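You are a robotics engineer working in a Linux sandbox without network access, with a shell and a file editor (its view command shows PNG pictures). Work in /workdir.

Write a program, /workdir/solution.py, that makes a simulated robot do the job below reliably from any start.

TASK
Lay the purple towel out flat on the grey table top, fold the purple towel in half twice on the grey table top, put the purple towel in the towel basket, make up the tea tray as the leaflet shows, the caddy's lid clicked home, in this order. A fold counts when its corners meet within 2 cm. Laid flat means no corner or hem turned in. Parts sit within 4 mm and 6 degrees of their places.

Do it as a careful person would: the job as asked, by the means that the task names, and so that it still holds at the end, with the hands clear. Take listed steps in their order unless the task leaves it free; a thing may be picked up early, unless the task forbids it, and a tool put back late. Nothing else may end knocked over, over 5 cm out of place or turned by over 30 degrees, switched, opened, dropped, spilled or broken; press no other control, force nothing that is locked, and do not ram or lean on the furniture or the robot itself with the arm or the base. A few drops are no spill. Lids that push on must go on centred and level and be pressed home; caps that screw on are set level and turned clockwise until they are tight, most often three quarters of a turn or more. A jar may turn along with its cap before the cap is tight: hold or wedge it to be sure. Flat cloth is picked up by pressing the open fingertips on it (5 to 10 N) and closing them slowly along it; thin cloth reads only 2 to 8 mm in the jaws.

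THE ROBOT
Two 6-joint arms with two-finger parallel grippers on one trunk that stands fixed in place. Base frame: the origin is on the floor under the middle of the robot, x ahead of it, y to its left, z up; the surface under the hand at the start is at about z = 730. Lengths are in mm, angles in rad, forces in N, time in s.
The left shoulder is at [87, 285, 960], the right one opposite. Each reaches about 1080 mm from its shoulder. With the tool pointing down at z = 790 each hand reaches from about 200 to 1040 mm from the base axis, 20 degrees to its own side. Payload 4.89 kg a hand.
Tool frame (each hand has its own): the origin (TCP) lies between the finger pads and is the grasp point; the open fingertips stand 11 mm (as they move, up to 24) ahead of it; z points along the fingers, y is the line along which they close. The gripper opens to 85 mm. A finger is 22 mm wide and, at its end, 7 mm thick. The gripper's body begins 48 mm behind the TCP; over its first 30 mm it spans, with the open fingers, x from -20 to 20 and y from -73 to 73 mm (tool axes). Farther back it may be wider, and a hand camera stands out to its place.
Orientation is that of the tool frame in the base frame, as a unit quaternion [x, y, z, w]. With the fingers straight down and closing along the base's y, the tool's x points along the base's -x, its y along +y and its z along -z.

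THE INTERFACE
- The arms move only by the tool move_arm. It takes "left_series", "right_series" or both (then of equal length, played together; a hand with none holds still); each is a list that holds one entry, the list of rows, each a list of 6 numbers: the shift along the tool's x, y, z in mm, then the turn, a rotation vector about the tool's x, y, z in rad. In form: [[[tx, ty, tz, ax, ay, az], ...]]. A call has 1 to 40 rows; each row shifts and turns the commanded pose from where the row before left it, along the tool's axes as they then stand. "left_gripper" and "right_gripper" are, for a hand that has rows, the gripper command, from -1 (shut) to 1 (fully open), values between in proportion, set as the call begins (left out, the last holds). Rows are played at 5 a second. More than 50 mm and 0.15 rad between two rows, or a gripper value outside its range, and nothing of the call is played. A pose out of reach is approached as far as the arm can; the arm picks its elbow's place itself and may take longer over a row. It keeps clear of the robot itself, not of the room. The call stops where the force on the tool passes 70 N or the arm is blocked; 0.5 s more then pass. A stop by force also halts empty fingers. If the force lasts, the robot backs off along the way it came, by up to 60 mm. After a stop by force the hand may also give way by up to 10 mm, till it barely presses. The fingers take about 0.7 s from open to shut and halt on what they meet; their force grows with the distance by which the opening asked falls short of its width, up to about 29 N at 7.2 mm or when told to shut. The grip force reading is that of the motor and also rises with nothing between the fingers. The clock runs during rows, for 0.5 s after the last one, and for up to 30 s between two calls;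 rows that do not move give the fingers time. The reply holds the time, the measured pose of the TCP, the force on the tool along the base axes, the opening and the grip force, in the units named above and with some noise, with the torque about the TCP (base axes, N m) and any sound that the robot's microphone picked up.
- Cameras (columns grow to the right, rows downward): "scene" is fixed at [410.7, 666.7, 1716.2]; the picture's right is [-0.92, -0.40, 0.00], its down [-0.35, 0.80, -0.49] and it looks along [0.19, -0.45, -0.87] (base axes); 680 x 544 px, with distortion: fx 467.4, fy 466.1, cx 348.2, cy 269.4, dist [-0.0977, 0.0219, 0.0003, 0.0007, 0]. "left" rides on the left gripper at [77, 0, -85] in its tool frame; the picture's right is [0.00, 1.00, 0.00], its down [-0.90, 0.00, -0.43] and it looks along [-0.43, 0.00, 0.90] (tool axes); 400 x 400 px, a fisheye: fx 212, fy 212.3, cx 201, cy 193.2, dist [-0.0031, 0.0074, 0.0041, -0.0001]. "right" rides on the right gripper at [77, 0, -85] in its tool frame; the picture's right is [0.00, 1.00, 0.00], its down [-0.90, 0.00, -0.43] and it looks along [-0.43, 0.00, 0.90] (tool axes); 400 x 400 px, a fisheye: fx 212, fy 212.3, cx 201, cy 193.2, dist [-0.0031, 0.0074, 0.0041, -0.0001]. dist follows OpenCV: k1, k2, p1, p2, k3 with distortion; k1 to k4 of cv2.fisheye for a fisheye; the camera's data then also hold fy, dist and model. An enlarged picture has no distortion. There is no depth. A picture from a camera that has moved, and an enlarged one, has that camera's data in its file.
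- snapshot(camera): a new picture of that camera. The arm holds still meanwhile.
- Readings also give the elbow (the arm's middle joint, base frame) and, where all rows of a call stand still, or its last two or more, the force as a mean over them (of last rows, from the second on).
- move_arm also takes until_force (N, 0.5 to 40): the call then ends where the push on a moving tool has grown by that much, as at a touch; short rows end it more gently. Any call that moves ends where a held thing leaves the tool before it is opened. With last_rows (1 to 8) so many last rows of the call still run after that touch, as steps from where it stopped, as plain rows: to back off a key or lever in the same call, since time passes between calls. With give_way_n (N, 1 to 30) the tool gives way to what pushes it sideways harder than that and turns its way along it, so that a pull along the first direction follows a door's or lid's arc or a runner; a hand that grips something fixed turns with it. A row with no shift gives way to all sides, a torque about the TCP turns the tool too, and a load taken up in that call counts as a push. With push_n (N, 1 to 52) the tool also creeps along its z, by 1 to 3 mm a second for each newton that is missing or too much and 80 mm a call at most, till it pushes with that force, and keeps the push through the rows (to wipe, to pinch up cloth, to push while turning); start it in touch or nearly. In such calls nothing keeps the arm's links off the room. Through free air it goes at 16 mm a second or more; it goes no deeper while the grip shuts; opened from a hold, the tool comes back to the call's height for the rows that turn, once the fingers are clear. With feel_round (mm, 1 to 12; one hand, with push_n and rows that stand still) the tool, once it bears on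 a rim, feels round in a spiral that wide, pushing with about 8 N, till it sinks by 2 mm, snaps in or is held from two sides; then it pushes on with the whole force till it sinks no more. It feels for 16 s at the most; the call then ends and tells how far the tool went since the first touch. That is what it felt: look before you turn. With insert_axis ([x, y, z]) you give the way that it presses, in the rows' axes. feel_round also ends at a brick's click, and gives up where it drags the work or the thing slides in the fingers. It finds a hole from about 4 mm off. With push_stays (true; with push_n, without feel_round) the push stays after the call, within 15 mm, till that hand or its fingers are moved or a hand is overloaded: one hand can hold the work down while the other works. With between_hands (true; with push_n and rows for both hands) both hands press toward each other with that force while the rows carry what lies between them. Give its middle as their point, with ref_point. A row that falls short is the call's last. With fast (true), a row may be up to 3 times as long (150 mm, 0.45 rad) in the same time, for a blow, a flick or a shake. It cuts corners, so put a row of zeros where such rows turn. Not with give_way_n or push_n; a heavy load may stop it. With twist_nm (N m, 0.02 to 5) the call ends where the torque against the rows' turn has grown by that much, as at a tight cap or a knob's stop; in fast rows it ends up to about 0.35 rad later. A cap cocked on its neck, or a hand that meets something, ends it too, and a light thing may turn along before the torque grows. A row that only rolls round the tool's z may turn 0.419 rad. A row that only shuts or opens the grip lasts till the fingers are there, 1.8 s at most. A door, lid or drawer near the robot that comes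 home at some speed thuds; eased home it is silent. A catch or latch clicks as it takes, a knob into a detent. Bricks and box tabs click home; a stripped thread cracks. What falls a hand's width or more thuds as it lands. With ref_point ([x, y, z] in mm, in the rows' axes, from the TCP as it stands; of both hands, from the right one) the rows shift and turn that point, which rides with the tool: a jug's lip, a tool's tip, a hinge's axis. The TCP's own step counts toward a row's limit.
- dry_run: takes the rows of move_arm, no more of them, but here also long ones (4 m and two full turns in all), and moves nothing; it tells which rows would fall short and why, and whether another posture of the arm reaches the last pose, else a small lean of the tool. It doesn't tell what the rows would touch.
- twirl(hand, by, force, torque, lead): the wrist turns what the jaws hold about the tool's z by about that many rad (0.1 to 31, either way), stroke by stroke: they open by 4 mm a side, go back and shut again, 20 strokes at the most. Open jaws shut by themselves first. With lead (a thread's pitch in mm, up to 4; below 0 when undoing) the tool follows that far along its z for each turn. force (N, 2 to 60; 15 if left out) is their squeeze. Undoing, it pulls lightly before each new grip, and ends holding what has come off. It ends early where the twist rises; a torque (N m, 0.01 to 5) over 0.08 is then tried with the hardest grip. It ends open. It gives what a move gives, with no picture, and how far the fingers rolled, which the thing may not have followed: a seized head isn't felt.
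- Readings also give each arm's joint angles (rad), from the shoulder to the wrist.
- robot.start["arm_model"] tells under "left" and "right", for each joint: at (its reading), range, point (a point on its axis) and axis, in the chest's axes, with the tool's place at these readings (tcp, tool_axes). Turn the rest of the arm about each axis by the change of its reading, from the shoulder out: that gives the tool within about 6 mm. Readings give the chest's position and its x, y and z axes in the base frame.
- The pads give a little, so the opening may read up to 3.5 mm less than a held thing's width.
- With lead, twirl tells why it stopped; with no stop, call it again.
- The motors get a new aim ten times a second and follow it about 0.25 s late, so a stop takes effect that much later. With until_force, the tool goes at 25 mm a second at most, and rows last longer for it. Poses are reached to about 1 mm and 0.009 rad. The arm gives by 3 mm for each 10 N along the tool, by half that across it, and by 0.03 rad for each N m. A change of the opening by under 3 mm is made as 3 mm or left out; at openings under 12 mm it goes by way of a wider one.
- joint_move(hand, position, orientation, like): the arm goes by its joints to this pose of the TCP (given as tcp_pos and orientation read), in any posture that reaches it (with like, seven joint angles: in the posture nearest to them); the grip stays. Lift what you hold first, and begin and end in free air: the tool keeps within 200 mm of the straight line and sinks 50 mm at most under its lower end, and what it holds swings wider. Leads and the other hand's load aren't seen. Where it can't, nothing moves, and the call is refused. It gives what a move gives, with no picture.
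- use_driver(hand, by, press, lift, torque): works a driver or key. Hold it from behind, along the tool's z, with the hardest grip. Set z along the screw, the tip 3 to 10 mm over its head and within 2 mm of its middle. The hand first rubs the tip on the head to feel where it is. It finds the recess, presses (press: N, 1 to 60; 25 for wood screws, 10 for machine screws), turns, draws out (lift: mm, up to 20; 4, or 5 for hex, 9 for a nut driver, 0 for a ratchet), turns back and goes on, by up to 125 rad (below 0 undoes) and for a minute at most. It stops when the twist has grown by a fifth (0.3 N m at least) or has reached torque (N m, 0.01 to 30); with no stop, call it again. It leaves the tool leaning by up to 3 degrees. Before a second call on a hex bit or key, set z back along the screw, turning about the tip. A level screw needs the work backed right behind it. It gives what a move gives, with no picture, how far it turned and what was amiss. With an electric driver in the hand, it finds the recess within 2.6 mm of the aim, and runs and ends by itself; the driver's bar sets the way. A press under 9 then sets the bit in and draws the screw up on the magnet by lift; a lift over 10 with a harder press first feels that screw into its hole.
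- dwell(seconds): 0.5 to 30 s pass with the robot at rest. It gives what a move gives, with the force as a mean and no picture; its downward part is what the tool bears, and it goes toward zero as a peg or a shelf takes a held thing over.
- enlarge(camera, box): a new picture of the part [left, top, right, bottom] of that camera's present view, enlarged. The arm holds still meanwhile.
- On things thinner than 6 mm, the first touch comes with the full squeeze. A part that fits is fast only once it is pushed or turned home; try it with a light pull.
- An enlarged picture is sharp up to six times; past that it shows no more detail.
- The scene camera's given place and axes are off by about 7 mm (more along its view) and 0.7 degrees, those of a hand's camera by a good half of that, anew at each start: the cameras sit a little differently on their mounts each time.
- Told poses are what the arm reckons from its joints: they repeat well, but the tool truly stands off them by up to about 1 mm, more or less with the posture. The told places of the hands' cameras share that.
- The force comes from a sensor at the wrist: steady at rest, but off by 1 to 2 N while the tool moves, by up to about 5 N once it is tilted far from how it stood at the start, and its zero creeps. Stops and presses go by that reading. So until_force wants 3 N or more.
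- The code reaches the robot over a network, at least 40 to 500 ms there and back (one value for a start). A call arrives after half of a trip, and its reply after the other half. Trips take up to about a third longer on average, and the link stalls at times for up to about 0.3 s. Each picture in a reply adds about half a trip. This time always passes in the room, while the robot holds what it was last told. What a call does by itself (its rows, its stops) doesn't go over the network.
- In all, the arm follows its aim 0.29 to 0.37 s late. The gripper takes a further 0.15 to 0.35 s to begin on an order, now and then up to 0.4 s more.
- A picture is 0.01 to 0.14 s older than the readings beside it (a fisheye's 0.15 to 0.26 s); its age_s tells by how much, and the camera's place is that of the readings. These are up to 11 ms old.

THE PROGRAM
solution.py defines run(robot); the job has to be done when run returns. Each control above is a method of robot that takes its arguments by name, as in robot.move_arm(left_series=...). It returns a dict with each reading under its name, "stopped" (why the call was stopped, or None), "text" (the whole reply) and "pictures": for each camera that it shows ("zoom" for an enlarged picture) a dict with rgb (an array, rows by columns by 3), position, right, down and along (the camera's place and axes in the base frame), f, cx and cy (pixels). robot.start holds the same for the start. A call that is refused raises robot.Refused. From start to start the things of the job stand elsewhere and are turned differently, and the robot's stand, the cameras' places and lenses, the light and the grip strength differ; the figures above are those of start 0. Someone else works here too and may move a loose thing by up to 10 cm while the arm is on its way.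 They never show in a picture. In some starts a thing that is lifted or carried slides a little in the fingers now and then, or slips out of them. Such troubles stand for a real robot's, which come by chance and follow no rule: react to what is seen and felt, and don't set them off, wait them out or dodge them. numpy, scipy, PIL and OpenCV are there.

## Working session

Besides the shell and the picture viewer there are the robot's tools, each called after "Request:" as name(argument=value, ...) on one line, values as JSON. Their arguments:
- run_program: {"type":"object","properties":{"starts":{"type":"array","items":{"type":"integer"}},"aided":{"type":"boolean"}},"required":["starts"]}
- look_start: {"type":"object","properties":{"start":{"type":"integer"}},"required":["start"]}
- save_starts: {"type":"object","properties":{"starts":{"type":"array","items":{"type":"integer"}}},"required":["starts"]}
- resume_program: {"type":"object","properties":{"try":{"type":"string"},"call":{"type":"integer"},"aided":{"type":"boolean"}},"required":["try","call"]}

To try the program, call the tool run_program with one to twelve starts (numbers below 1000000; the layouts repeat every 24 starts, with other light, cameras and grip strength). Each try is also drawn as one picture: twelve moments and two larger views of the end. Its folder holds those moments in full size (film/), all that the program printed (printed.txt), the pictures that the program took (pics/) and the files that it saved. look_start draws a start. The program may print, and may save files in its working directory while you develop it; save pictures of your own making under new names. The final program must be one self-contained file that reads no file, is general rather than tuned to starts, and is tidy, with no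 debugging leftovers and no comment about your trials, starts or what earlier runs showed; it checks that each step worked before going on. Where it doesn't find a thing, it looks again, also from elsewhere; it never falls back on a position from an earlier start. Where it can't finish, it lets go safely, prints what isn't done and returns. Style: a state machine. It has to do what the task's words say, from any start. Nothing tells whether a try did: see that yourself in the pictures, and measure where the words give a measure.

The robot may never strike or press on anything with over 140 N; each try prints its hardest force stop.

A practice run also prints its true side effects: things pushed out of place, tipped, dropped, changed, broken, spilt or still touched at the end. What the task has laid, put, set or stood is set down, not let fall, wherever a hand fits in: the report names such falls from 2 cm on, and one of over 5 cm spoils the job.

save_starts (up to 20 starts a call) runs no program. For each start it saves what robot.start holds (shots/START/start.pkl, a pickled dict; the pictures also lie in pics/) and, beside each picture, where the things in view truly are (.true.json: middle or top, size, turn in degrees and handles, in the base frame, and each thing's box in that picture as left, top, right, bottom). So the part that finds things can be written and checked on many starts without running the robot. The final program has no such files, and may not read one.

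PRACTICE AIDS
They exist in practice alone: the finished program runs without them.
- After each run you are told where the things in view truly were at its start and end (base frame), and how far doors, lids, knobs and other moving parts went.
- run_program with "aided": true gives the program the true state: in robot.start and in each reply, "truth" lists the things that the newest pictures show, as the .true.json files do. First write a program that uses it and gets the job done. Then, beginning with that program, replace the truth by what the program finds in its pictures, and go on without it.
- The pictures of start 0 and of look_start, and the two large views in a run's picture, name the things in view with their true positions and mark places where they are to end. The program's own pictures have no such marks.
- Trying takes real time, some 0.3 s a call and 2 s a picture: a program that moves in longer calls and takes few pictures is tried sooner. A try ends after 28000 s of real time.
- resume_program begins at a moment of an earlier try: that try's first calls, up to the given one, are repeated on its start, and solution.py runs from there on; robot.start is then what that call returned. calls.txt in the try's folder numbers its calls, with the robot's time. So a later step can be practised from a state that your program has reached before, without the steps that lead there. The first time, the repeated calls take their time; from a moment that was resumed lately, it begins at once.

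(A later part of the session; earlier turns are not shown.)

Request:
run_program(starts=[48,50,51,52,53,55,56,64], aided=true)

```text
start 48: the program ran to its end; ended at 970 s after 371 calls; force stops 0; side effects: none; picture: runs/040_start48/film.png
truly, at the start (base frame, mm): purple towel middle [640.0, 118.0, 750.0], its own corners [[547.0, 155.0, 733.0], [594.0, 54.0, 733.0], [617.0, -7.0, 737.0], [751.0, 234.0, 737.0]], 33% lying open; grey table top top [808.0, 120.0, 730.0], turned -90.0 degrees; chaki basket top [744.0, -138.0, 734.0], turned -80.0 degrees; lacquer tea tray middle [549.0, 460.0, 740.0], turned -88.0 degrees; clay teapot middle [832.0, 549.0, 762.0], turned -153.0 degrees; tea strainer middle [750.0, 355.0, 749.0], turned 81.0 degrees; clay teapot lid middle [857.0, 325.0, 744.0], turned 142.0 degrees; copper caddy middle [562.0, -104.0, 762.0], turned 134.0 degrees; inner caddy lid middle [529.0, -214.0, 739.0], turned -130.0 degrees; celadon cup middle [875.0, 202.0, 758.0], turned 117.0 degrees; celadon cup middle [608.0, 270.0, 758.0], turned -65.0 degrees; wrapped sweet middle [497.0, 12.0, 738.0], turned -25.0 degrees; outer caddy lid middle [499.0, -420.0, 745.0], turned -76.0 degrees; towel basket middle [744.0, -138.0, 744.0], turned -80.0 degrees; leaflet middle [1037.0, 217.0, 863.0], turned -90.0 degrees
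truly, at the end (base frame, mm): purple towel middle [635.0, 180.0, 735.0], its own corners [[502.0, 340.0, 740.0], [734.0, 325.0, 747.0], [730.0, 31.0, 738.0], [490.0, 25.0, 743.0]], 80% lying open; grey table top top [808.0, 120.0, 730.0], turned -90.0 degrees; chaki basket top [744.0, -138.0, 734.0], turned -80.0 degrees; lacquer tea tray middle [560.0, 492.0, 740.0], turned -82.0 degrees; clay teapot middle [832.0, 549.0, 762.0], turned -153.0 degrees; tea strainer middle [739.0, 449.0, 749.0], turned 90.0 degrees; clay teapot lid middle [858.0, 409.0, 745.0], turned 152.0 degrees; copper caddy middle [562.0, -104.0, 762.0], turned 134.0 degrees; inner caddy lid middle [529.0, -214.0, 739.0], turned -130.0 degrees; celadon cup middle [875.0, 202.0, 758.0], turned 117.0 degrees; celadon cup middle [717.0, 548.0, 758.0], turned -52.0 degrees; wrapped sweet middle [498.0, -310.0, 738.0], turned -25.0 degrees; outer caddy lid middle [499.0, -420.0, 745.0], turned -76.0 degrees
Trouble in 'fold_second': the right hand fell short of its goal.
Trouble in 'spread': the left hand fell short of its goal.
Giving up: too many tries at 'spread'.
Not done: the towel, teapot, strainer, teapot lid, caddy, inner lid, outer lid, cup, cup, sweet.

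start 50: the program ran to its end; ended at 811 s after 335 calls; force stops 0; side effects: none; picture: runs/040_start50/film.png
truly, at the start (base frame, mm): purple towel middle [653.0, -30.0, 751.0], its own corners [[558.0, 7.0, 736.0], [610.0, -97.0, 733.0], [636.0, -155.0, 738.0], [763.0, 87.0, 739.0]], 31% lying open; grey table top top [808.0, -80.0, 730.0], turned -90.0 degrees; chaki basket top [713.0, -440.0, 734.0], turned -77.0 degrees; lacquer tea tray middle [568.0, 216.0, 740.0], turned -77.0 degrees; clay teapot middle [835.0, 325.0, 762.0], turned 38.0 degrees; tea strainer middle [742.0, 176.0, 749.0], turned -90.0 degrees; clay teapot lid middle [878.0, 175.0, 744.0], turned -175.0 degrees; copper caddy middle [514.0, -300.0, 762.0], turned 29.0 degrees; inner caddy lid middle [501.0, -606.0, 739.0], turned 164.0 degrees; celadon cup middle [830.0, -12.0, 758.0], turned -121.0 degrees; celadon cup middle [548.0, -204.0, 758.0], turned 43.0 degrees; wrapped sweet middle [886.0, -197.0, 738.0], turned 127.0 degrees; outer caddy lid middle [471.0, -508.0, 745.0], turned -155.0 degrees; towel basket middle [713.0, -440.0, 744.0], turned -77.0 degrees
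truly, at the end (base frame, mm): purple towel middle [722.0, -429.0, 749.0], its own corners [[695.0, -425.0, 767.0], [676.0, -469.0, 759.0], [780.0, -345.0, 737.0], [793.0, -352.0, 753.0]], 25% lying open; grey table top top [808.0, -80.0, 730.0], turned -90.0 degrees; chaki basket top [713.0, -440.0, 734.0], turned -77.0 degrees; lacquer tea tray middle [568.0, 216.0, 740.0], turned -77.0 degrees; clay teapot middle [835.0, 325.0, 762.0], turned 38.0 degrees; tea strainer middle [742.0, 176.0, 749.0], turned -90.0 degrees; clay teapot lid middle [878.0, 175.0, 744.0], turned -175.0 degrees; copper caddy middle [520.0, 412.0, 762.0], turned 90.0 degrees; inner caddy lid middle [501.0, -606.0, 739.0], turned 164.0 degrees; celadon cup middle [717.0, 272.0, 758.0], turned -111.0 degrees; celadon cup middle [698.0, 392.0, 758.0], turned 93.0 degrees; wrapped sweet middle [886.0, -197.0, 738.0], turned 127.0 degrees; outer caddy lid middle [471.0, -508.0, 745.0], turned -155.0 degrees; towel basket middle [713.0, -440.0, 744.0], turned -77.0 degrees
Giving up: too many tries at 'spread'.
Not done: the towel, teapot, strainer, teapot lid, caddy, inner lid, outer lid, cup, cup, sweet.

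start 51: the program ran to its end; ended at 1113 s after 441 calls; force stops 0; side effects: none; picture: runs/040_start51/film.png
truly, at the start (base frame, mm): purple towel middle [730.0, 70.0, 749.0], its own corners [[638.0, 116.0, 733.0], [683.0, 11.0, 733.0], [708.0, -52.0, 738.0], [851.0, 180.0, 738.0]], 34% lying open; grey table top top [908.0, 70.0, 730.0], turned -90.0 degrees; chaki basket top [800.0, -264.0, 734.0], turned -101.0 degrees; lacquer tea tray middle [662.0, 348.0, 740.0], turned -86.0 degrees; clay teapot middle [867.0, 432.0, 762.0], turned 80.0 degrees; tea strainer middle [815.0, 268.0, 749.0], turned -4.0 degrees; clay teapot lid middle [914.0, 292.0, 744.0], turned 158.0 degrees; copper caddy middle [580.0, 45.0, 762.0], turned -122.0 degrees; inner caddy lid middle [687.0, -526.0, 739.0], turned -52.0 degrees; celadon cup middle [928.0, 49.0, 758.0], turned 124.0 degrees; celadon cup middle [905.0, 168.0, 758.0], turned -113.0 degrees; wrapped sweet middle [936.0, -92.0, 738.0], turned -151.0 degrees; outer caddy lid middle [595.0, -249.0, 745.0], turned 26.0 degrees; towel basket middle [800.0, -264.0, 744.0], turned -101.0 degrees
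truly, at the end (base frame, mm): purple towel middle [863.0, -319.0, 763.0], its own corners [[774.0, -236.0, 737.0], [785.0, -346.0, 739.0], [778.0, -327.0, 741.0], [758.0, -368.0, 763.0]], 23% lying open; grey table top top [908.0, 70.0, 730.0], turned -90.0 degrees; chaki basket top [800.0, -264.0, 734.0], turned -101.0 degrees; lacquer tea tray middle [670.0, 337.0, 740.0], turned -84.0 degrees; clay teapot middle [867.0, 432.0, 762.0], turned 80.0 degrees; tea strainer middle [847.0, 313.0, 749.0], turned -4.0 degrees; clay teapot lid middle [914.0, 292.0, 744.0], turned 158.0 degrees; copper caddy middle [600.0, 642.0, 762.0], turned -63.0 degrees; inner caddy lid middle [687.0, -526.0, 739.0], turned -52.0 degrees; celadon cup middle [680.0, 561.0, 758.0], turned 165.0 degrees; celadon cup middle [800.0, 561.0, 758.0], turned -83.0 degrees; wrapped sweet middle [738.0, 662.0, 738.0], turned 155.0 degrees; outer caddy lid middle [595.0, -249.0, 745.0], turned 26.0 degrees
Trouble in 'make_room': the strainer is not properly between the fingers.
Trouble in 'spread': the right hand fell short of its goal.
Trouble while recovering: the right hand fell short of its goal.
Trouble in 'fold_second': the right hand fell short of its goal.
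Giving up: too many tries at 'spread'.
Not done: the towel, teapot, strainer, teapot lid, caddy, inner lid, outer lid, cup, cup, sweet.

start 52: the program ran to its end; ended at 1112 s after 443 calls; force stops 0; side effects: none; picture: runs/040_start52/film.png
truly, at the start (base frame, mm): purple towel middle [727.0, 30.0, 750.0], its own corners [[628.0, 75.0, 738.0], [678.0, -32.0, 733.0], [704.0, -94.0, 738.0], [837.0, 146.0, 739.0]], 31% lying open; grey table top top [908.0, 20.0, 730.0], turned -90.0 degrees; chaki basket top [882.0, -326.0, 734.0], turned -91.0 degrees; lacquer tea tray middle [665.0, 364.0, 740.0], turned -99.0 degrees; clay teapot middle [925.0, 502.0, 762.0], turned 129.0 degrees; tea strainer middle [861.0, 266.0, 749.0], turned -153.0 degrees; clay teapot lid middle [979.0, 253.0, 744.0], turned -86.0 degrees; copper caddy middle [621.0, -169.0, 762.0], turned -172.0 degrees; inner caddy lid middle [704.0, -169.0, 739.0], turned 53.0 degrees; celadon cup middle [958.0, 116.0, 758.0], turned 9.0 degrees; celadon cup middle [748.0, 158.0, 758.0], turned 132.0 degrees; wrapped sweet middle [931.0, -117.0, 738.0], turned -109.0 degrees; outer caddy lid middle [656.0, -343.0, 745.0], turned 53.0 degrees
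truly, at the end (base frame, mm): purple towel middle [834.0, -23.0, 745.0], its own corners [[734.0, 5.0, 733.0], [806.0, -178.0, 733.0], [831.0, -156.0, 733.0], [755.0, 59.0, 746.0]], 30% lying open; grey table top top [908.0, 20.0, 730.0], turned -90.0 degrees; chaki basket top [882.0, -326.0, 734.0], turned -91.0 degrees; lacquer tea tray middle [665.0, 364.0, 740.0], turned -99.0 degrees; clay teapot middle [925.0, 502.0, 762.0], turned 129.0 degrees; tea strainer middle [861.0, 266.0, 749.0], turned -153.0 degrees; clay teapot lid middle [979.0, 253.0, 744.0], turned -86.0 degrees; copper caddy middle [596.0, -254.0, 762.0], turned 178.0 degrees; inner caddy lid middle [675.0, 567.0, 739.0], turned 104.0 degrees; celadon cup middle [835.0, 366.0, 758.0], turned 40.0 degrees; celadon cup middle [684.0, 192.0, 755.0], turned -112.0 degrees; wrapped sweet middle [777.0, 564.0, 738.0], turned -77.0 degrees; outer caddy lid middle [656.0, -343.0, 745.0], turned 53.0 degrees
Trouble in 'make_room': stopped in row 1 (left hand): the held thing left the tool; the commanded pose is now the measured one.
Trouble in 'make_room': stopped in row 1 (left hand): the held thing left the tool; the commanded pose is now the measured one.
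Trouble in 'make_room': stopped in row 3 (left hand): the held thing left the tool; the commanded pose is now the measured one.
Giving up: too many tries at 'spread'.
Not done: the towel, teapot, strainer, teapot lid, caddy, inner lid, outer lid, cup, cup, sweet.

start 53: the program ran to its end; ended at 648 s after 272 calls; force stops 0; side effects: none; picture: runs/040_start53/film.png
truly, at the start (base frame, mm): purple towel middle [680.0, 120.0, 749.0], its own corners [[588.0, 166.0, 733.0], [633.0, 61.0, 733.0], [658.0, -2.0, 738.0], [801.0, 230.0, 738.0]], 34% lying open; grey table top top [858.0, 120.0, 730.0], turned -90.0 degrees; chaki basket top [638.0, -170.0, 734.0], turned -66.0 degrees; lacquer tea tray middle [612.0, 374.0, 740.0], turned -92.0 degrees; clay teapot middle [859.0, 638.0, 762.0], turned 64.0 degrees; tea strainer middle [826.0, 364.0, 749.0], turned -171.0 degrees; clay teapot lid middle [963.0, 334.0, 744.0], turned -67.0 degrees; copper caddy middle [529.0, 126.0, 762.0], turned 177.0 degrees; inner caddy lid middle [655.0, -427.0, 739.0], turned -49.0 degrees; celadon cup middle [859.0, 188.0, 758.0], turned -134.0 degrees; celadon cup middle [827.0, -37.0, 758.0], turned -90.0 degrees; wrapped sweet middle [934.0, -19.0, 738.0], turned -120.0 degrees; outer caddy lid middle [529.0, -366.0, 745.0], turned 4.0 degrees; towel basket middle [638.0, -170.0, 744.0], turned -66.0 degrees
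truly, at the end (base frame, mm): purple towel middle [644.0, 176.0, 749.0], its own corners [[664.0, 203.0, 733.0], [707.0, 166.0, 732.0], [648.0, 78.0, 733.0], [680.0, 197.0, 733.0]], 24% lying open; grey table top top [858.0, 120.0, 730.0], turned -90.0 degrees; chaki basket top [638.0, -170.0, 734.0], turned -66.0 degrees; lacquer tea tray middle [611.0, 484.0, 740.0], turned -92.0 degrees; clay teapot middle [859.0, 638.0, 762.0], turned 64.0 degrees; tea strainer middle [826.0, 431.0, 749.0], turned -155.0 degrees; clay teapot lid middle [963.0, 334.0, 744.0], turned -67.0 degrees; copper caddy middle [548.0, 692.0, 762.0], turned -123.0 degrees; inner caddy lid middle [655.0, -427.0, 739.0], turned -49.0 degrees; celadon cup middle [786.0, 530.0, 758.0], turned -117.0 degrees; celadon cup middle [706.0, 672.0, 758.0], turned -40.0 degrees; wrapped sweet middle [934.0, -19.0, 738.0], turned -120.0 degrees; outer caddy lid middle [529.0, -366.0, 745.0], turned 4.0 degrees; leaflet middle [1095.0, 22.0, 863.0], turned -92.0 degrees; towel basket middle [638.0, -170.0, 744.0], turned -66.0 degrees
Trouble in 'fold_second': the right hand fell short of its goal.
Trouble in 'stow': the right hand fell short of its goal.
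Trouble while recovering: the right hand fell short of its goal.
Trouble while recovering: the right hand fell short of its goal.
Trouble in 'survey': the right hand fell short of its goal.
Trouble while recovering: the right hand fell short of its goal.
Trouble in 'spread': the right hand fell short of its goal.
Trouble while recovering: the right hand fell short of its goal.
Trouble while recovering: the right hand fell short of its goal.
Giving up: too many tries at 'survey'.
Trouble while recovering: the right hand fell short of its goal.
The hands did not reach their rest: the right hand fell short of its goal.
Not done: the towel, teapot, strainer, teapot lid, caddy, inner lid, outer lid, cup, cup, sweet.

start 55: the program ran to its end; ended at 583 s after 242 calls; force stops 0; side effects: none; picture: runs/040_start55/film.png
truly, at the start (base frame, mm): purple towel middle [725.0, -16.0, 751.0], its own corners [[630.0, 29.0, 735.0], [676.0, -78.0, 733.0], [692.0, -132.0, 733.0], [847.0, 85.0, 738.0]], 35% lying open; grey table top top [908.0, -80.0, 730.0], turned -90.0 degrees; chaki basket top [898.0, -437.0, 734.0], turned -94.0 degrees; lacquer tea tray middle [657.0, 296.0, 740.0], turned -93.0 degrees; clay teapot middle [991.0, 361.0, 762.0], turned -144.0 degrees; tea strainer middle [844.0, 234.0, 749.0], turned -160.0 degrees; clay teapot lid middle [922.0, -6.0, 744.0], turned 21.0 degrees; copper caddy middle [690.0, -417.0, 762.0], turned -128.0 degrees; inner caddy lid middle [719.0, -273.0, 739.0], turned 11.0 degrees; celadon cup middle [960.0, -103.0, 758.0], turned 55.0 degrees; celadon cup middle [804.0, 102.0, 758.0], turned 168.0 degrees; wrapped sweet middle [846.0, -214.0, 738.0], turned 0.0 degrees; outer caddy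 lid middle [683.0, -626.0, 745.0], turned -118.0 degrees; towel basket middle [898.0, -437.0, 744.0], turned -94.0 degrees
truly, at the end (base frame, mm): purple towel middle [720.0, -118.0, 733.0], its own corners [[562.0, 42.0, 733.0], [563.0, -275.0, 733.0], [876.0, -271.0, 733.0], [873.0, 39.0, 735.0]], 99% lying open; grey table top top [908.0, -80.0, 730.0], turned -90.0 degrees; chaki basket top [898.0, -437.0, 734.0], turned -94.0 degrees; lacquer tea tray middle [657.0, 296.0, 740.0], turned -93.0 degrees; clay teapot middle [991.0, 361.0, 762.0], turned -144.0 degrees; tea strainer middle [844.0, 234.0, 749.0], turned -160.0 degrees; clay teapot lid middle [833.0, 470.0, 745.0], turned 50.0 degrees; copper caddy middle [690.0, -417.0, 762.0], turned -128.0 degrees; inner caddy lid middle [613.0, 509.0, 739.0], turned 81.0 degrees; celadon cup middle [733.0, 510.0, 758.0], turned 101.0 degrees; celadon cup middle [833.0, 349.0, 758.0], turned -111.0 degrees; wrapped sweet middle [727.0, 161.0, 738.0], turned -4.0 degrees; outer caddy lid middle [683.0, -626.0, 745.0], turned -118.0 degrees
Trouble in 'make_room': stopped in row 15 (left hand): the held thing left the tool; the commanded pose is now the measured one.
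Trouble in 'fold_first': the left hand fell short of its goal.
Trouble in 'fold_first': the left hand fell short of its goal.
Trouble in 'fold_first': the left hand fell short of its goal.
Giving up: too many tries at 'survey'.
Not done: the towel, teapot, strainer, teapot lid, caddy, inner lid, outer lid, cup, cup, sweet.

start 56: the program ran to its end; ended at 870 s after 364 calls; force stops 0; side effects: none; picture: runs/040_start56/film.png
truly, at the start (base frame, mm): purple towel middle [730.0, 20.0, 749.0], its own corners [[638.0, 66.0, 733.0], [683.0, -39.0, 733.0], [708.0, -102.0, 738.0], [851.0, 130.0, 738.0]], 34% lying open; grey table top top [908.0, 20.0, 730.0], turned -90.0 degrees; chaki basket top [809.0, -381.0, 734.0], turned 79.0 degrees; lacquer tea tray middle [712.0, 387.0, 740.0], turned -96.0 degrees; clay teapot middle [914.0, 480.0, 762.0], turned 64.0 degrees; tea strainer middle [637.0, 202.0, 749.0], turned -16.0 degrees; clay teapot lid middle [950.0, 179.0, 744.0], turned 106.0 degrees; copper caddy middle [647.0, -151.0, 762.0], turned 98.0 degrees; inner caddy lid middle [584.0, -251.0, 739.0], turned 47.0 degrees; celadon cup middle [846.0, -150.0, 758.0], turned -77.0 degrees; celadon cup middle [850.0, 197.0, 758.0], turned 43.0 degrees; wrapped sweet middle [973.0, -100.0, 738.0], turned -76.0 degrees; outer caddy lid middle [635.0, -414.0, 745.0], turned 83.0 degrees; towel basket middle [809.0, -381.0, 744.0], turned 79.0 degrees
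truly, at the end (base frame, mm): purple towel middle [757.0, -48.0, 741.0], its own corners [[879.0, 110.0, 733.0], [605.0, -31.0, 733.0], [845.0, -126.0, 753.0], [666.0, 24.0, 758.0]], 43% lying open; grey table top top [908.0, 20.0, 730.0], turned -90.0 degrees; chaki basket top [809.0, -381.0, 734.0], turned 79.0 degrees; lacquer tea tray middle [712.0, 387.0, 740.0], turned -96.0 degrees; clay teapot middle [914.0, 480.0, 762.0], turned 64.0 degrees; tea strainer middle [637.0, 202.0, 749.0], turned -16.0 degrees; clay teapot lid middle [950.0, 179.0, 744.0], turned 106.0 degrees; copper caddy middle [879.0, 316.0, 762.0], turned 128.0 degrees; inner caddy lid middle [598.0, 595.0, 739.0], turned 127.0 degrees; celadon cup middle [741.0, 198.0, 758.0], turned -57.0 degrees; celadon cup middle [850.0, 197.0, 758.0], turned 43.0 degrees; wrapped sweet middle [973.0, -100.0, 738.0], turned -76.0 degrees; outer caddy lid middle [635.0, -414.0, 745.0], turned 83.0 degrees
Trouble in 'spread': stopped in row 3 (left hand): the held thing left the tool; the commanded pose is now the measured one.
Trouble in 'spread': the right hand fell short of its goal.
Trouble in 'spread': the towel is not between the fingers.
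Giving up: too many tries at 'spread'.
Not done: the towel, teapot, strainer, teapot lid, caddy, inner lid, outer lid, cup, cup, sweet.

start 64: the program ran to its end; ended at 978 s after 395 calls; force stops 0; side effects: none; picture: runs/040_start64/film.png
truly, at the start (base frame, mm): purple towel middle [730.0, 70.0, 749.0], its own corners [[638.0, 116.0, 733.0], [683.0, 11.0, 733.0], [708.0, -52.0, 738.0], [851.0, 180.0, 738.0]], 34% lying open; grey table top top [908.0, 70.0, 730.0], turned -90.0 degrees; chaki basket top [832.0, -266.0, 734.0], turned 176.0 degrees; lacquer tea tray middle [694.0, 457.0, 740.0], turned -103.0 degrees; clay teapot middle [991.0, 541.0, 762.0], turned 178.0 degrees; tea strainer middle [912.0, 262.0, 749.0], turned -177.0 degrees; clay teapot lid middle [1065.0, 277.0, 744.0], turned -20.0 degrees; copper caddy middle [659.0, -288.0, 762.0], turned -125.0 degrees; inner caddy lid middle [588.0, 97.0, 739.0], turned -56.0 degrees; celadon cup middle [906.0, 115.0, 758.0], turned -178.0 degrees; celadon cup middle [813.0, 251.0, 758.0], turned 174.0 degrees; wrapped sweet middle [954.0, 16.0, 738.0], turned -71.0 degrees; outer caddy lid middle [657.0, -427.0, 745.0], turned 70.0 degrees; towel basket middle [832.0, -266.0, 744.0], turned 176.0 degrees
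truly, at the end (base frame, mm): purple towel middle [748.0, 20.0, 738.0], its own corners [[590.0, -125.0, 738.0], [706.0, 134.0, 733.0], [820.0, 152.0, 759.0], [785.0, 36.0, 744.0]], 61% lying open; grey table top top [908.0, 70.0, 730.0], turned -90.0 degrees; chaki basket top [832.0, -266.0, 734.0], turned 176.0 degrees; lacquer tea tray middle [694.0, 457.0, 740.0], turned -103.0 degrees; clay teapot middle [991.0, 541.0, 762.0], turned 178.0 degrees; tea strainer middle [857.0, 364.0, 749.0], turned -177.0 degrees; clay teapot lid middle [1065.0, 277.0, 744.0], turned -20.0 degrees; copper caddy middle [659.0, -288.0, 762.0], turned -125.0 degrees; inner caddy lid middle [598.0, -197.0, 739.0], turned -76.0 degrees; celadon cup middle [797.0, 644.0, 758.0], turned -138.0 degrees; celadon cup middle [856.0, 463.0, 758.0], turned -175.0 degrees; wrapped sweet middle [697.0, 682.0, 738.0], turned -71.0 degrees; outer caddy lid middle [657.0, -427.0, 745.0], turned 70.0 degrees
Trouble in 'spread': the left hand fell short of its goal.
Trouble in 'spread': the left hand fell short of its goal.
Trouble in 'spread': the left hand fell short of its goal.
Giving up: too many tries at 'spread'.
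Not done: the towel, teapot, strainer, teapot lid, caddy, inner lid, outer lid, cup, cup, sweet.
```

```bash
cd /workdir; for n in 48 50 51 52; do echo "######## $n"; grep "TOWEL\|tidy\|TROUBLE\|zone" runs/040_start$n/log.txt | sed 's/\[\[[0-9., -]*\], \[[0-9., -]*\], \[[0-9., -]*\], \[[0-9., -]*\]\] \[/[/' | cut -c1-150; done
```

```text
######## 48
  * zone [631. 189.] 40.0
TOWEL folds 0 BAD spread 276 [[547, 155, 733], [594, 54, 733], [617, -7, 737], [751, 234, 737]] 0.33 791.0
  * tidy? 0 [320.  313.7 313.8 316.6] [-1.3 -3.  -5.1 -5. ] 1.0 0.16
TOWEL folds 0 ok spread 441 [[465, 360, 733], [457, 42, 733], [764, 36, 733], [775, 345, 735]] 0.99 741.0
  * tidy? 1 [328.6 159.5 323.2 155.6] [-5.2 -8.  -1.8 -1.4] 0.99 0.19
TOWEL folds 1 ok spread 327 [[467, 360, 733], [456, 43, 733], [446, 54, 742], [476, 369, 747]] 0.52 748.0
  * TROUBLE fold_second the right hand fell short of its goal
  * zone [631. 189.] 0.0
  * tidy? 2 [166.9 161.6 160.7 160.7] [-4.  -1.  -4.1 -6.7] 1.0 0.24
TOWEL folds 2 ok spread 18 [[465, 355, 733], [466, 352, 763], [462, 370, 740], [474, 365, 737]] 0.27 763.0
  * tidy? 2 [103.6 190.4 198.4 209.7] [-4.6 -5.3 -7.1 -4.7] 1.21 0.56
TOWEL folds 2 BAD spread 245 [[566, -225, 733], [768, -86, 744], [685, -207, 743], [680, -64, 739]] 0.35 792.0
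  * TROUBLE spread the left hand fell short of its goal
  * zone [631. 179.] 0.0
TOWEL folds 0 BAD spread 309 [[496, 295, 737], [776, 203, 733], [544, 294, 734], [521, 29, 733]] 0.51 758.0
TOWEL folds 0 BAD spread 308 [[507, 193, 737], [774, 347, 742], [579, 219, 733], [760, 45, 770]] 0.44 773.0
TOWEL folds 0 BAD spread 313 [[486, 191, 736], [764, 334, 733], [540, 173, 733], [754, 82, 765]] 0.46 766.0
TOWEL folds 0 BAD spread 306 [[497, 198, 737], [767, 341, 733], [552, 163, 733], [764, 67, 755]] 0.48 765.0
  * tidy? 0 [315.6 240.6 311.3 315.2] [-0.9 -3.5 -1.8 -0.4] 1.01 0.39
TOWEL folds 0 BAD spread 424 [[760, 337, 740], [452, 273, 739], [547, -30, 733], [779, 39, 742]] 0.87 765.0
  * tidy? 0 [317.  252.8 310.  315.6] [-1.6 -2.7 -6.  -4.1] 1.04 0.32
TOWEL folds 0 BAD spread 426 [[768, 336, 733], [465, 261, 739], [566, -39, 733], [798, 33, 734]] 0.92 759.0
  * tidy? 0 [316.9 274.5 295.6 266.3] [-1.4 -2.1 -3.3 -5.5] 0.97 0.24
TOWEL folds 0 BAD spread 387 [[502, 340, 740], [734, 325, 747], [730, 31, 738], [490, 25, 743]] 0.8 754.0
######## 50
  * zone [ 631. -108.] 0.0
TOWEL folds 0 BAD spread 273 [[558, 7, 736], [610, -97, 733], [636, -155, 738], [763, 87, 739]] 0.31 791.0
  * tidy? 0 [316.4 308.6 300.9 313.5] [-1.9 -3.7 -1.9 -2.3] 1.0 0.19
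TOWEL folds 0 ok spread 437 [[460, 65, 733], [456, -253, 733], [757, -255, 740], [768, 48, 740]] 0.96 749.0
  * tidy? 1 [322.9 155.7 319.  153.2] [-6.6 -6.  -1.  -2.1] 1.01 0.19
TOWEL folds 1 ok spread 324 [[461, 65, 733], [455, -252, 733], [449, -242, 740], [469, 72, 742]] 0.51 746.0
  * tidy? 2 [163.7 163.  158.7 161.5] [-2.6 -2.8 -3.3 -6.9] 0.99 0.23
TOWEL folds 2 ok spread 14 [[458, 58, 733], [457, 56, 760], [455, 70, 744], [467, 66, 737]] 0.27 764.0
TOWEL folds 2 BAD spread 172 [[746, -319, 765], [699, -484, 762], [778, -337, 755], [766, -326, 754]] 0.27 775.0
TOWEL folds 0 BAD spread 169 [[594, -163, 733], [750, -97, 778], [663, -50, 733], [624, -41, 737]] 0.25 783.0
  * tidy? 0 [288.1  68.  325.3 237.6] [-6.2 -4.  -9.2 -3.2] 0.98 0.54
TOWEL folds 0 BAD spread 364 [[740, -285, 733], [603, -174, 753], [727, 79, 737], [546, -59, 735]] 0.44 771.0
  * tidy? 0 [317.9 267.9 299.4 250.7] [-1.6 -0.9 -0.7 -1.1] 0.99 0.31
TOWEL folds 0 BAD spread 390 [[729, -256, 738], [486, -237, 737], [527, 78, 737], [739, 30, 738]] 0.79 760.0
  * tidy? 0 [318.1 276.1 319.9 265.6] [-3.2 -2.1 -3.2 -1.4] 0.99 0.24
TOWEL folds 0 BAD spread 400 [[754, -268, 752], [511, -269, 736], [508, 48, 736], [724, 35, 752]] 0.84 756.0
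  * tidy? 0 [318.1 285.1 313.5 271.5] [-3.2 -1.4  2.6 -2.9] 0.99 0.22
TOWEL folds 0 BAD spread 409 [[767, -268, 762], [505, -273, 736], [502, 44, 737], [726, 37, 751]] 0.86 762.0
  * tidy? 0 [318.7 290.1 310.2 271.9] [-2.5 -2.   3.7 -4.4] 0.99 0.22
TOWEL folds 0 BAD spread 412 [[761, -266, 771], [488, -262, 736], [503, 55, 737], [727, 30, 753]] 0.86 771.0
  * tidy? 0 [318.8 314.8 313.3 316.3] [-3.  -0.8 -0.7 -3.9] 1.0 0.17
TOWEL folds 0 ok spread 444 [[804, -268, 736], [490, -260, 736], [502, 58, 736], [812, 45, 733]] 0.99 741.0
  * tidy? 1 [326.6 156.6 322.7 153.9] [-6.8 -9.6 -1.3 -3.6] 1.0 0.22
TOWEL folds 1 ok spread 328 [[484, -246, 739], [491, -259, 735], [504, 58, 737], [519, 68, 752]] 0.52 752.0
  * tidy? 2 [160.8 159.3 158.9 156.3] [-5.2 -2.5 -4.3 -4.4] 0.99 0.25
TOWEL folds 2 ok spread 17 [[498, 50, 751], [505, 42, 761], [501, 46, 736], [512, 58, 744]] 0.26 767.0
  * tidy? 2 [159.6 157.3 144.2 162.2] [-1.3 -8.3 -0.8 -7.8] 1.01 0.44
TOWEL folds 2 BAD spread 165 [[695, -425, 767], [676, -469, 759], [780, -345, 737], [793, -352, 753]] 0.25 780.0
######## 51
  * zone [732.  46.] 0.0
  * TROUBLE make_room the strainer is not properly between the fingers
  * zone [732.  46.] 0.0
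TOWEL folds 0 BAD spread 273 [[638, 116, 733], [683, 11, 733], [708, -52, 738], [851, 180, 738]] 0.34 788.0
  * tidy? 0 [317.  309.3 303.2 315. ] [-3.2 -4.3 -0.5 -4.5] 1.0 0.19
TOWEL folds 0 ok spread 439 [[572, 220, 733], [566, -96, 733], [868, -99, 745], [885, 205, 736]] 0.98 745.0
  * tidy? 1 [315.3 157.5 322.5 155. ] [-5.7 -7.9 -1.6 -2.3] 0.99 0.24
TOWEL folds 1 ok spread 322 [[573, 220, 733], [567, -95, 733], [557, -82, 739], [593, 226, 761]] 0.51 761.0
  * tidy? 2 [156.1 160.5 154.5 159.8] [-3.  -3.2 -3.2 -4.5] 1.02 0.24
TOWEL folds 2 ok spread 27 [[571, 213, 733], [570, 200, 763], [566, 212, 746], [588, 220, 751]] 0.26 764.0
  * tidy? 2 [165.5 157.8 139.4 146.4] [-11.7  -0.9  -8.3  -2. ] 1.01 0.28
TOWEL folds 2 BAD spread 34 [[752, -168, 737], [746, -187, 767], [750, -169, 747], [770, -163, 749]] 0.24 774.0
  * TROUBLE spread the right hand fell short of its goal
  * zone [732.  46.] 0.0
TOWEL folds 0 BAD spread 182 [[720, -1, 772], [808, 158, 733], [746, 113, 734], [708, 57, 765]] 0.24 792.0
  * tidy? 0 [317.7 222.6 321.7 314.7] [-1.8 -1.8 -7.3 -4.2] 1.03 0.41
TOWEL folds 0 BAD spread 425 [[787, -77, 743], [858, 207, 733], [559, 118, 733], [665, -172, 754]] 0.86 757.0
  * tidy? 0 [315.5 260.9 302.7 268.5] [-1.2 -4.  -4.6 -3.3] 0.97 0.27
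TOWEL folds 0 BAD spread 390 [[616, -122, 734], [591, 194, 738], [829, 205, 736], [833, -98, 749]] 0.79 749.0
  * tidy? 0 [318.  267.1 310.1 270.2] [-1.3 -3.6 -3.4 -7.2] 0.99 0.22
TOWEL folds 0 BAD spread 391 [[606, -101, 735], [615, 216, 737], [845, 208, 752], [827, -94, 751]] 0.84 752.0
  * tidy? 0 [318.  276.  308.3 273.1] [-1.6 -3.2 -1.4 -4.3] 1.0 0.21
TOWEL folds 0 BAD spread 393 [[604, -110, 735], [605, 208, 737], [843, 200, 754], [846, -103, 751]] 0.86 754.0
  * tidy? 0 [318.  283.6 302.3 274.6] [-1.5 -3.2 -2.1 -3.8] 1.0 0.19
TOWEL folds 0 BAD spread 402 [[599, -109, 735], [603, 209, 737], [842, 198, 755], [857, -102, 760]] 0.87 760.0
  * tidy? 0 [319.4 315.8 304.4 314.4] [-1.8 -3.3 -2.4 -1.4] 1.0 0.19
TOWEL folds 0 ok spread 445 [[585, -99, 735], [604, 219, 737], [915, 199, 733], [896, -109, 736]] 0.99 741.0
  * tidy? 1 [319.4 155.6 319.5 153.7] [-3.3 -9.  -0.1 -4.3] 1.01 0.21
TOWEL folds 1 ok spread 321 [[587, -96, 735], [611, 220, 737], [619, 223, 761], [574, -82, 738]] 0.51 761.0
  * TROUBLE fold_second the right hand fell short of its goal
  * zone [732.  46.] 0.0
  * tidy? 2 [158.8 155.7 155.8 161.4] [-2.1 -2.4 -2.  -6.4] 0.99 0.24
TOWEL folds 2 ok spread 12 [[611, 207, 754], [609, 205, 734], [612, 215, 740], [601, 213, 745]] 0.26 763.0
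  * tidy? 2 [154.9 118.7 167.5 196.4] [-6.3 -3.9 -5.1 -2.4] 0.98 0.76
TOWEL folds 2 BAD spread 133 [[774, -236, 737], [785, -346, 739], [778, -327, 741], [758, -368, 763]] 0.23 796.0
######## 52
  * zone [728.  -9.] 0.0
  * TROUBLE make_room stopped in row 1 (left hand): the held thing left the tool; the commanded pose is now the measured one
  * zone [728.  -9.] 0.0
  * TROUBLE make_room stopped in row 1 (left hand): the held thing left the tool; the commanded pose is now the measured one
  * zone [728.  -9.] 0.0
  * TROUBLE make_room stopped in row 3 (left hand): the held thing left the tool; the commanded pose is now the measured one
  * zone [728.  -9.] 0.0
TOWEL folds 0 BAD spread 275 [[622, 57, 735], [678, -32, 733], [704, -94, 738], [837, 147, 739]] 0.31 785.0
  * tidy? 0 [313.1 310.  306.  306. ] [-1.1 -4.2 -6.  -5.1] 0.99 0.29
TOWEL folds 0 ok spread 434 [[582, 158, 763], [560, -149, 733], [865, -151, 733], [871, 153, 734]] 0.93 763.0
  * tidy? 1 [328.1 158.7 316.2 125. ] [-2.5 -6.8 -1.9 -1.5] 1.08 0.21
TOWEL folds 1 BAD spread 329 [[588, 165, 733], [557, -148, 733], [553, -134, 743], [604, 178, 749]] 0.49 790.0
  * tidy? 0 [317.3 154.6 312.  165. ] [-4.7 -6.9 -6.9 -4.2] 1.02 0.28
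TOWEL folds 0 BAD spread 330 [[720, 139, 733], [731, -176, 733], [725, -163, 743], [741, 154, 744]] 0.51 755.0
  * tidy? 0 [272.8  85.  312.2 169.5] [-3.  -7.  -8.5 -4.5] 1.06 0.49
TOWEL folds 0 BAD spread 309 [[703, 105, 733], [840, -162, 754], [830, -158, 767], [727, 126, 744]] 0.37 772.0
  * tidy? 0 [264.5 110.7 306.5 171.6] [-3.1 -7.2 -7.2 -2.6] 0.93 0.57
TOWEL folds 0 BAD spread 308 [[704, 107, 733], [841, -163, 749], [834, -163, 760], [734, 126, 744]] 0.37 770.0
TOWEL folds 0 BAD spread 308 [[700, 109, 733], [836, -163, 752], [829, -157, 764], [738, 129, 746]] 0.35 768.0
TOWEL folds 0 BAD spread 265 [[716, 48, 733], [823, -172, 741], [819, -160, 733], [744, 81, 745]] 0.29 771.0
TOWEL folds 0 BAD spread 261 [[718, 42, 733], [850, -160, 733], [834, -151, 738], [746, 79, 745]] 0.29 773.0
TOWEL folds 0 BAD spread 242 [[734, 5, 733], [806, -178, 733], [831, -156, 733], [755, 59, 746]] 0.3 774.0
```

```bash
cd /workdir && for n in 48 51 53 55 56 64; do echo "######## $n"; grep -B3 "TROUBLE.*short" runs/040_start$n/log.txt | cut -c1-200 | head -12; done
```

```text
######## 48
   #189 443.7 l [598.2, 313.0, 859.3, -4.2, 0.1, 0.2] F[0.3, 0.2, -1.1] w29.5 g0.0 j-7   
   #189 443.7 r [480.1, 324.3, 855.1, -3.9, 24.8, -0.1] F[-0.4, 0.7, 0.5] w29.5 g0.0 j59   
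   #190 445.1 r [479.0, 319.6, 886.0, -3.9, 24.8, -0.1] F[1.1, 1.3, 0.2] w29.5 g0.0 j59   
  * TROUBLE fold_second the right hand fell short of its goal
--
   #241 597.2 l [754.8, -112.1, 761.3, -28.1, 0.4, 0.3] F[0.7, 0.2, 7.0] w6.0 g8.1 j1 {'push_n': 7}  
   #242 599.4 l [754.5, -111.6, 796.6, -28.1, 0.2, 0.2] F[0.1, 0.2, -1.1] w4.8 g25.6 j1   
   #243 602.6 l [728.7, -110.4, 1060.5, -11.4, 0.2, -0.4] F[0.1, 0.0, -1.2] w4.8 g25.8 j18   
  * TROUBLE spread the left hand fell short of its goal
######## 51
   #240 563.7 r [843.2, 47.1, 777.1, 0.2, 0.0, 0.5] F[-8.8, -0.7, 31.3] w8.1 g32.3 j22   
   #241 567.2 r [845.0, 45.8, 784.8, 0.1, -0.1, 0.5] F[0.7, -0.5, 3.5] w30.0 g0.2 j22   
   #242 568.8 r [844.4, 46.3, 838.9, 0.1, -0.1, -0.2] F[0.6, 0.3, 0.3] w30.0 g0.0 j22   
  * TROUBLE spread the right hand fell short of its goal
--
   #395 990.1 l [736.8, 165.3, 857.0, -6.4, 0.2, -0.3] F[-0.5, -1.0, 0.0] w30.5 g0.0 j3   
   #395 990.1 r [621.4, 175.1, 854.3, -6.2, 25.0, -0.6] F[0.4, 0.2, 1.4] w30.0 g0.0 j46   
   #396 991.2 r [621.7, 175.5, 881.5, -6.2, 25.0, -0.6] F[-0.2, 0.4, 1.3] w30.0 g0.1 j46   
  * TROUBLE fold_second the right hand fell short of its goal
######## 53
   #184 423.4 l [648.5, 293.4, 858.5, -3.4, 0.1, 0.1] F[-0.6, -0.4, 0.1] w29.6 g0.0 j-4   
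   #184 423.4 r [533.3, 302.5, 855.8, -3.5, 24.9, -0.2] F[0.9, -0.2, -1.6] w30.0 g0.0 j54   
   #185 424.8 r [532.7, 300.4, 884.4, -3.5, 24.9, -0.2] F[0.9, -0.3, -1.6] w30.0 g0.0 j54   
  * TROUBLE fold_second the right hand fell short of its goal
--
   #221 515.4 r [541.1, 323.1, 759.5, 42.5, 0.1, -20.4] F[-0.6, 1.7, 6.9] w20.0 g2.5 j12 {'push_n': 8}  
   #222 518.0 r [546.3, 317.6, 761.0, 42.3, 0.4, -20.7] F[1.0, -0.1, 9.2] w10.0 g33.7 j12 {'push_n': 8}  
   #223 521.9 r [565.5, 294.9, 1001.4, 42.3, -0.2, 0.2] F[0.3, -1.5, -0.8] w9.2 g31.9 j3   
  * TROUBLE stow the right hand fell short of its goal
--
   #227 533.6 r [769.8, 169.4, 819.0, -0.1, 0.5, 0.2] F[0.5, -0.9, -1.0] w21.2 g0.5 j32   
=== survey call 227 real 1158
######## 55
=== fold_first call 186 real 756
   #187 433.9 l [859.6, 27.8, 888.8, -88.6, 0.2, -4.5] F[0.2, -0.6, -0.2] w40.3 g0.1 j-72   
   #187 433.9 r [865.5, -255.9, 885.7, 90.1, -0.2, 4.8] F[1.0, -0.2, -0.8] w40.0 g0.0 j-88   
  * TROUBLE fold_first the left hand fell short of its goal
--
=== fold_first call 213 real 896
   #214 506.5 l [858.7, 26.7, 887.0, -88.8, -0.1, -4.6] F[0.2, -0.1, 0.5] w40.0 g0.1 j-72   
   #214 506.5 r [864.5, -255.2, 884.9, 89.9, -0.1, 4.9] F[0.4, -1.3, 0.0] w40.0 g0.0 j-88   
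  * TROUBLE fold_first the left hand fell short of its goal
--
=== fold_first call 240 real 1043
   #241 578.2 l [856.5, 23.8, 887.6, -88.9, 0.4, -4.8] F[0.1, 0.1, 0.4] w40.0 g0.1 j-72   
######## 56
   #226 515.9 r [870.2, -330.6, 768.8, 118.4, -0.5, 0.1] F[-0.6, -0.2, 6.5] w8.8 g28.5 j-121 {'push_n': 7}  
   #227 517.2 r [869.9, -330.5, 805.0, 118.4, -0.2, 0.1] F[0.2, 0.0, 0.0] w8.4 g27.7 j-122   
   #228 520.9 r [831.8, -330.6, 1194.4, 9.9, 0.6, -0.0] F[-0.1, -0.2, -0.1] w6.3 g21.4 j-13   
  * TROUBLE spread the right hand fell short of its goal
######## 64
   #250 578.0 l [852.4, 63.1, 761.5, -18.1, 0.3, 0.1] F[1.0, -1.0, 6.9] w6.9 g32.8 j-3 {'push_n': 7}  
   #251 579.5 l [851.4, 62.8, 796.4, -18.1, 0.2, 0.0] F[0.0, -1.3, -0.9] w6.0 g31.5 j-3   
   #252 582.6 l [824.4, 63.6, 1084.8, -6.5, 0.6, 0.0] F[-0.3, -1.3, -0.8] w6.0 g30.2 j9   
  * TROUBLE spread the left hand fell short of its goal
--
   #290 686.1 l [854.4, 55.8, 759.5, -37.8, 0.2, -0.3] F[-0.1, -2.3, 7.7] w8.4 g21.4 j-22 {'push_n': 7}  
   #291 687.5 l [854.3, 55.8, 794.3, -37.8, 0.1, -0.3] F[0.1, -1.1, -0.6] w8.0 g19.4 j-22   
   #292 691.0 l [827.7, 55.3, 1069.3, -14.0, 0.4, 0.2] F[-0.5, -1.4, -1.1] w7.6 g18.9 j2   
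  * TROUBLE spread the left hand fell short of its goal
--
   #330 798.4 l [838.4, 56.4, 761.7, -64.8, 0.1, 0.1] F[-1.1, -3.3, 6.4] w8.4 g37.1 j-49 {'push_n': 7}  
   #331 799.8 l [838.3, 57.6, 796.9, -64.8, -0.1, 0.1] F[-0.4, -2.2, -0.9] w8.0 g37.1 j-49   
```

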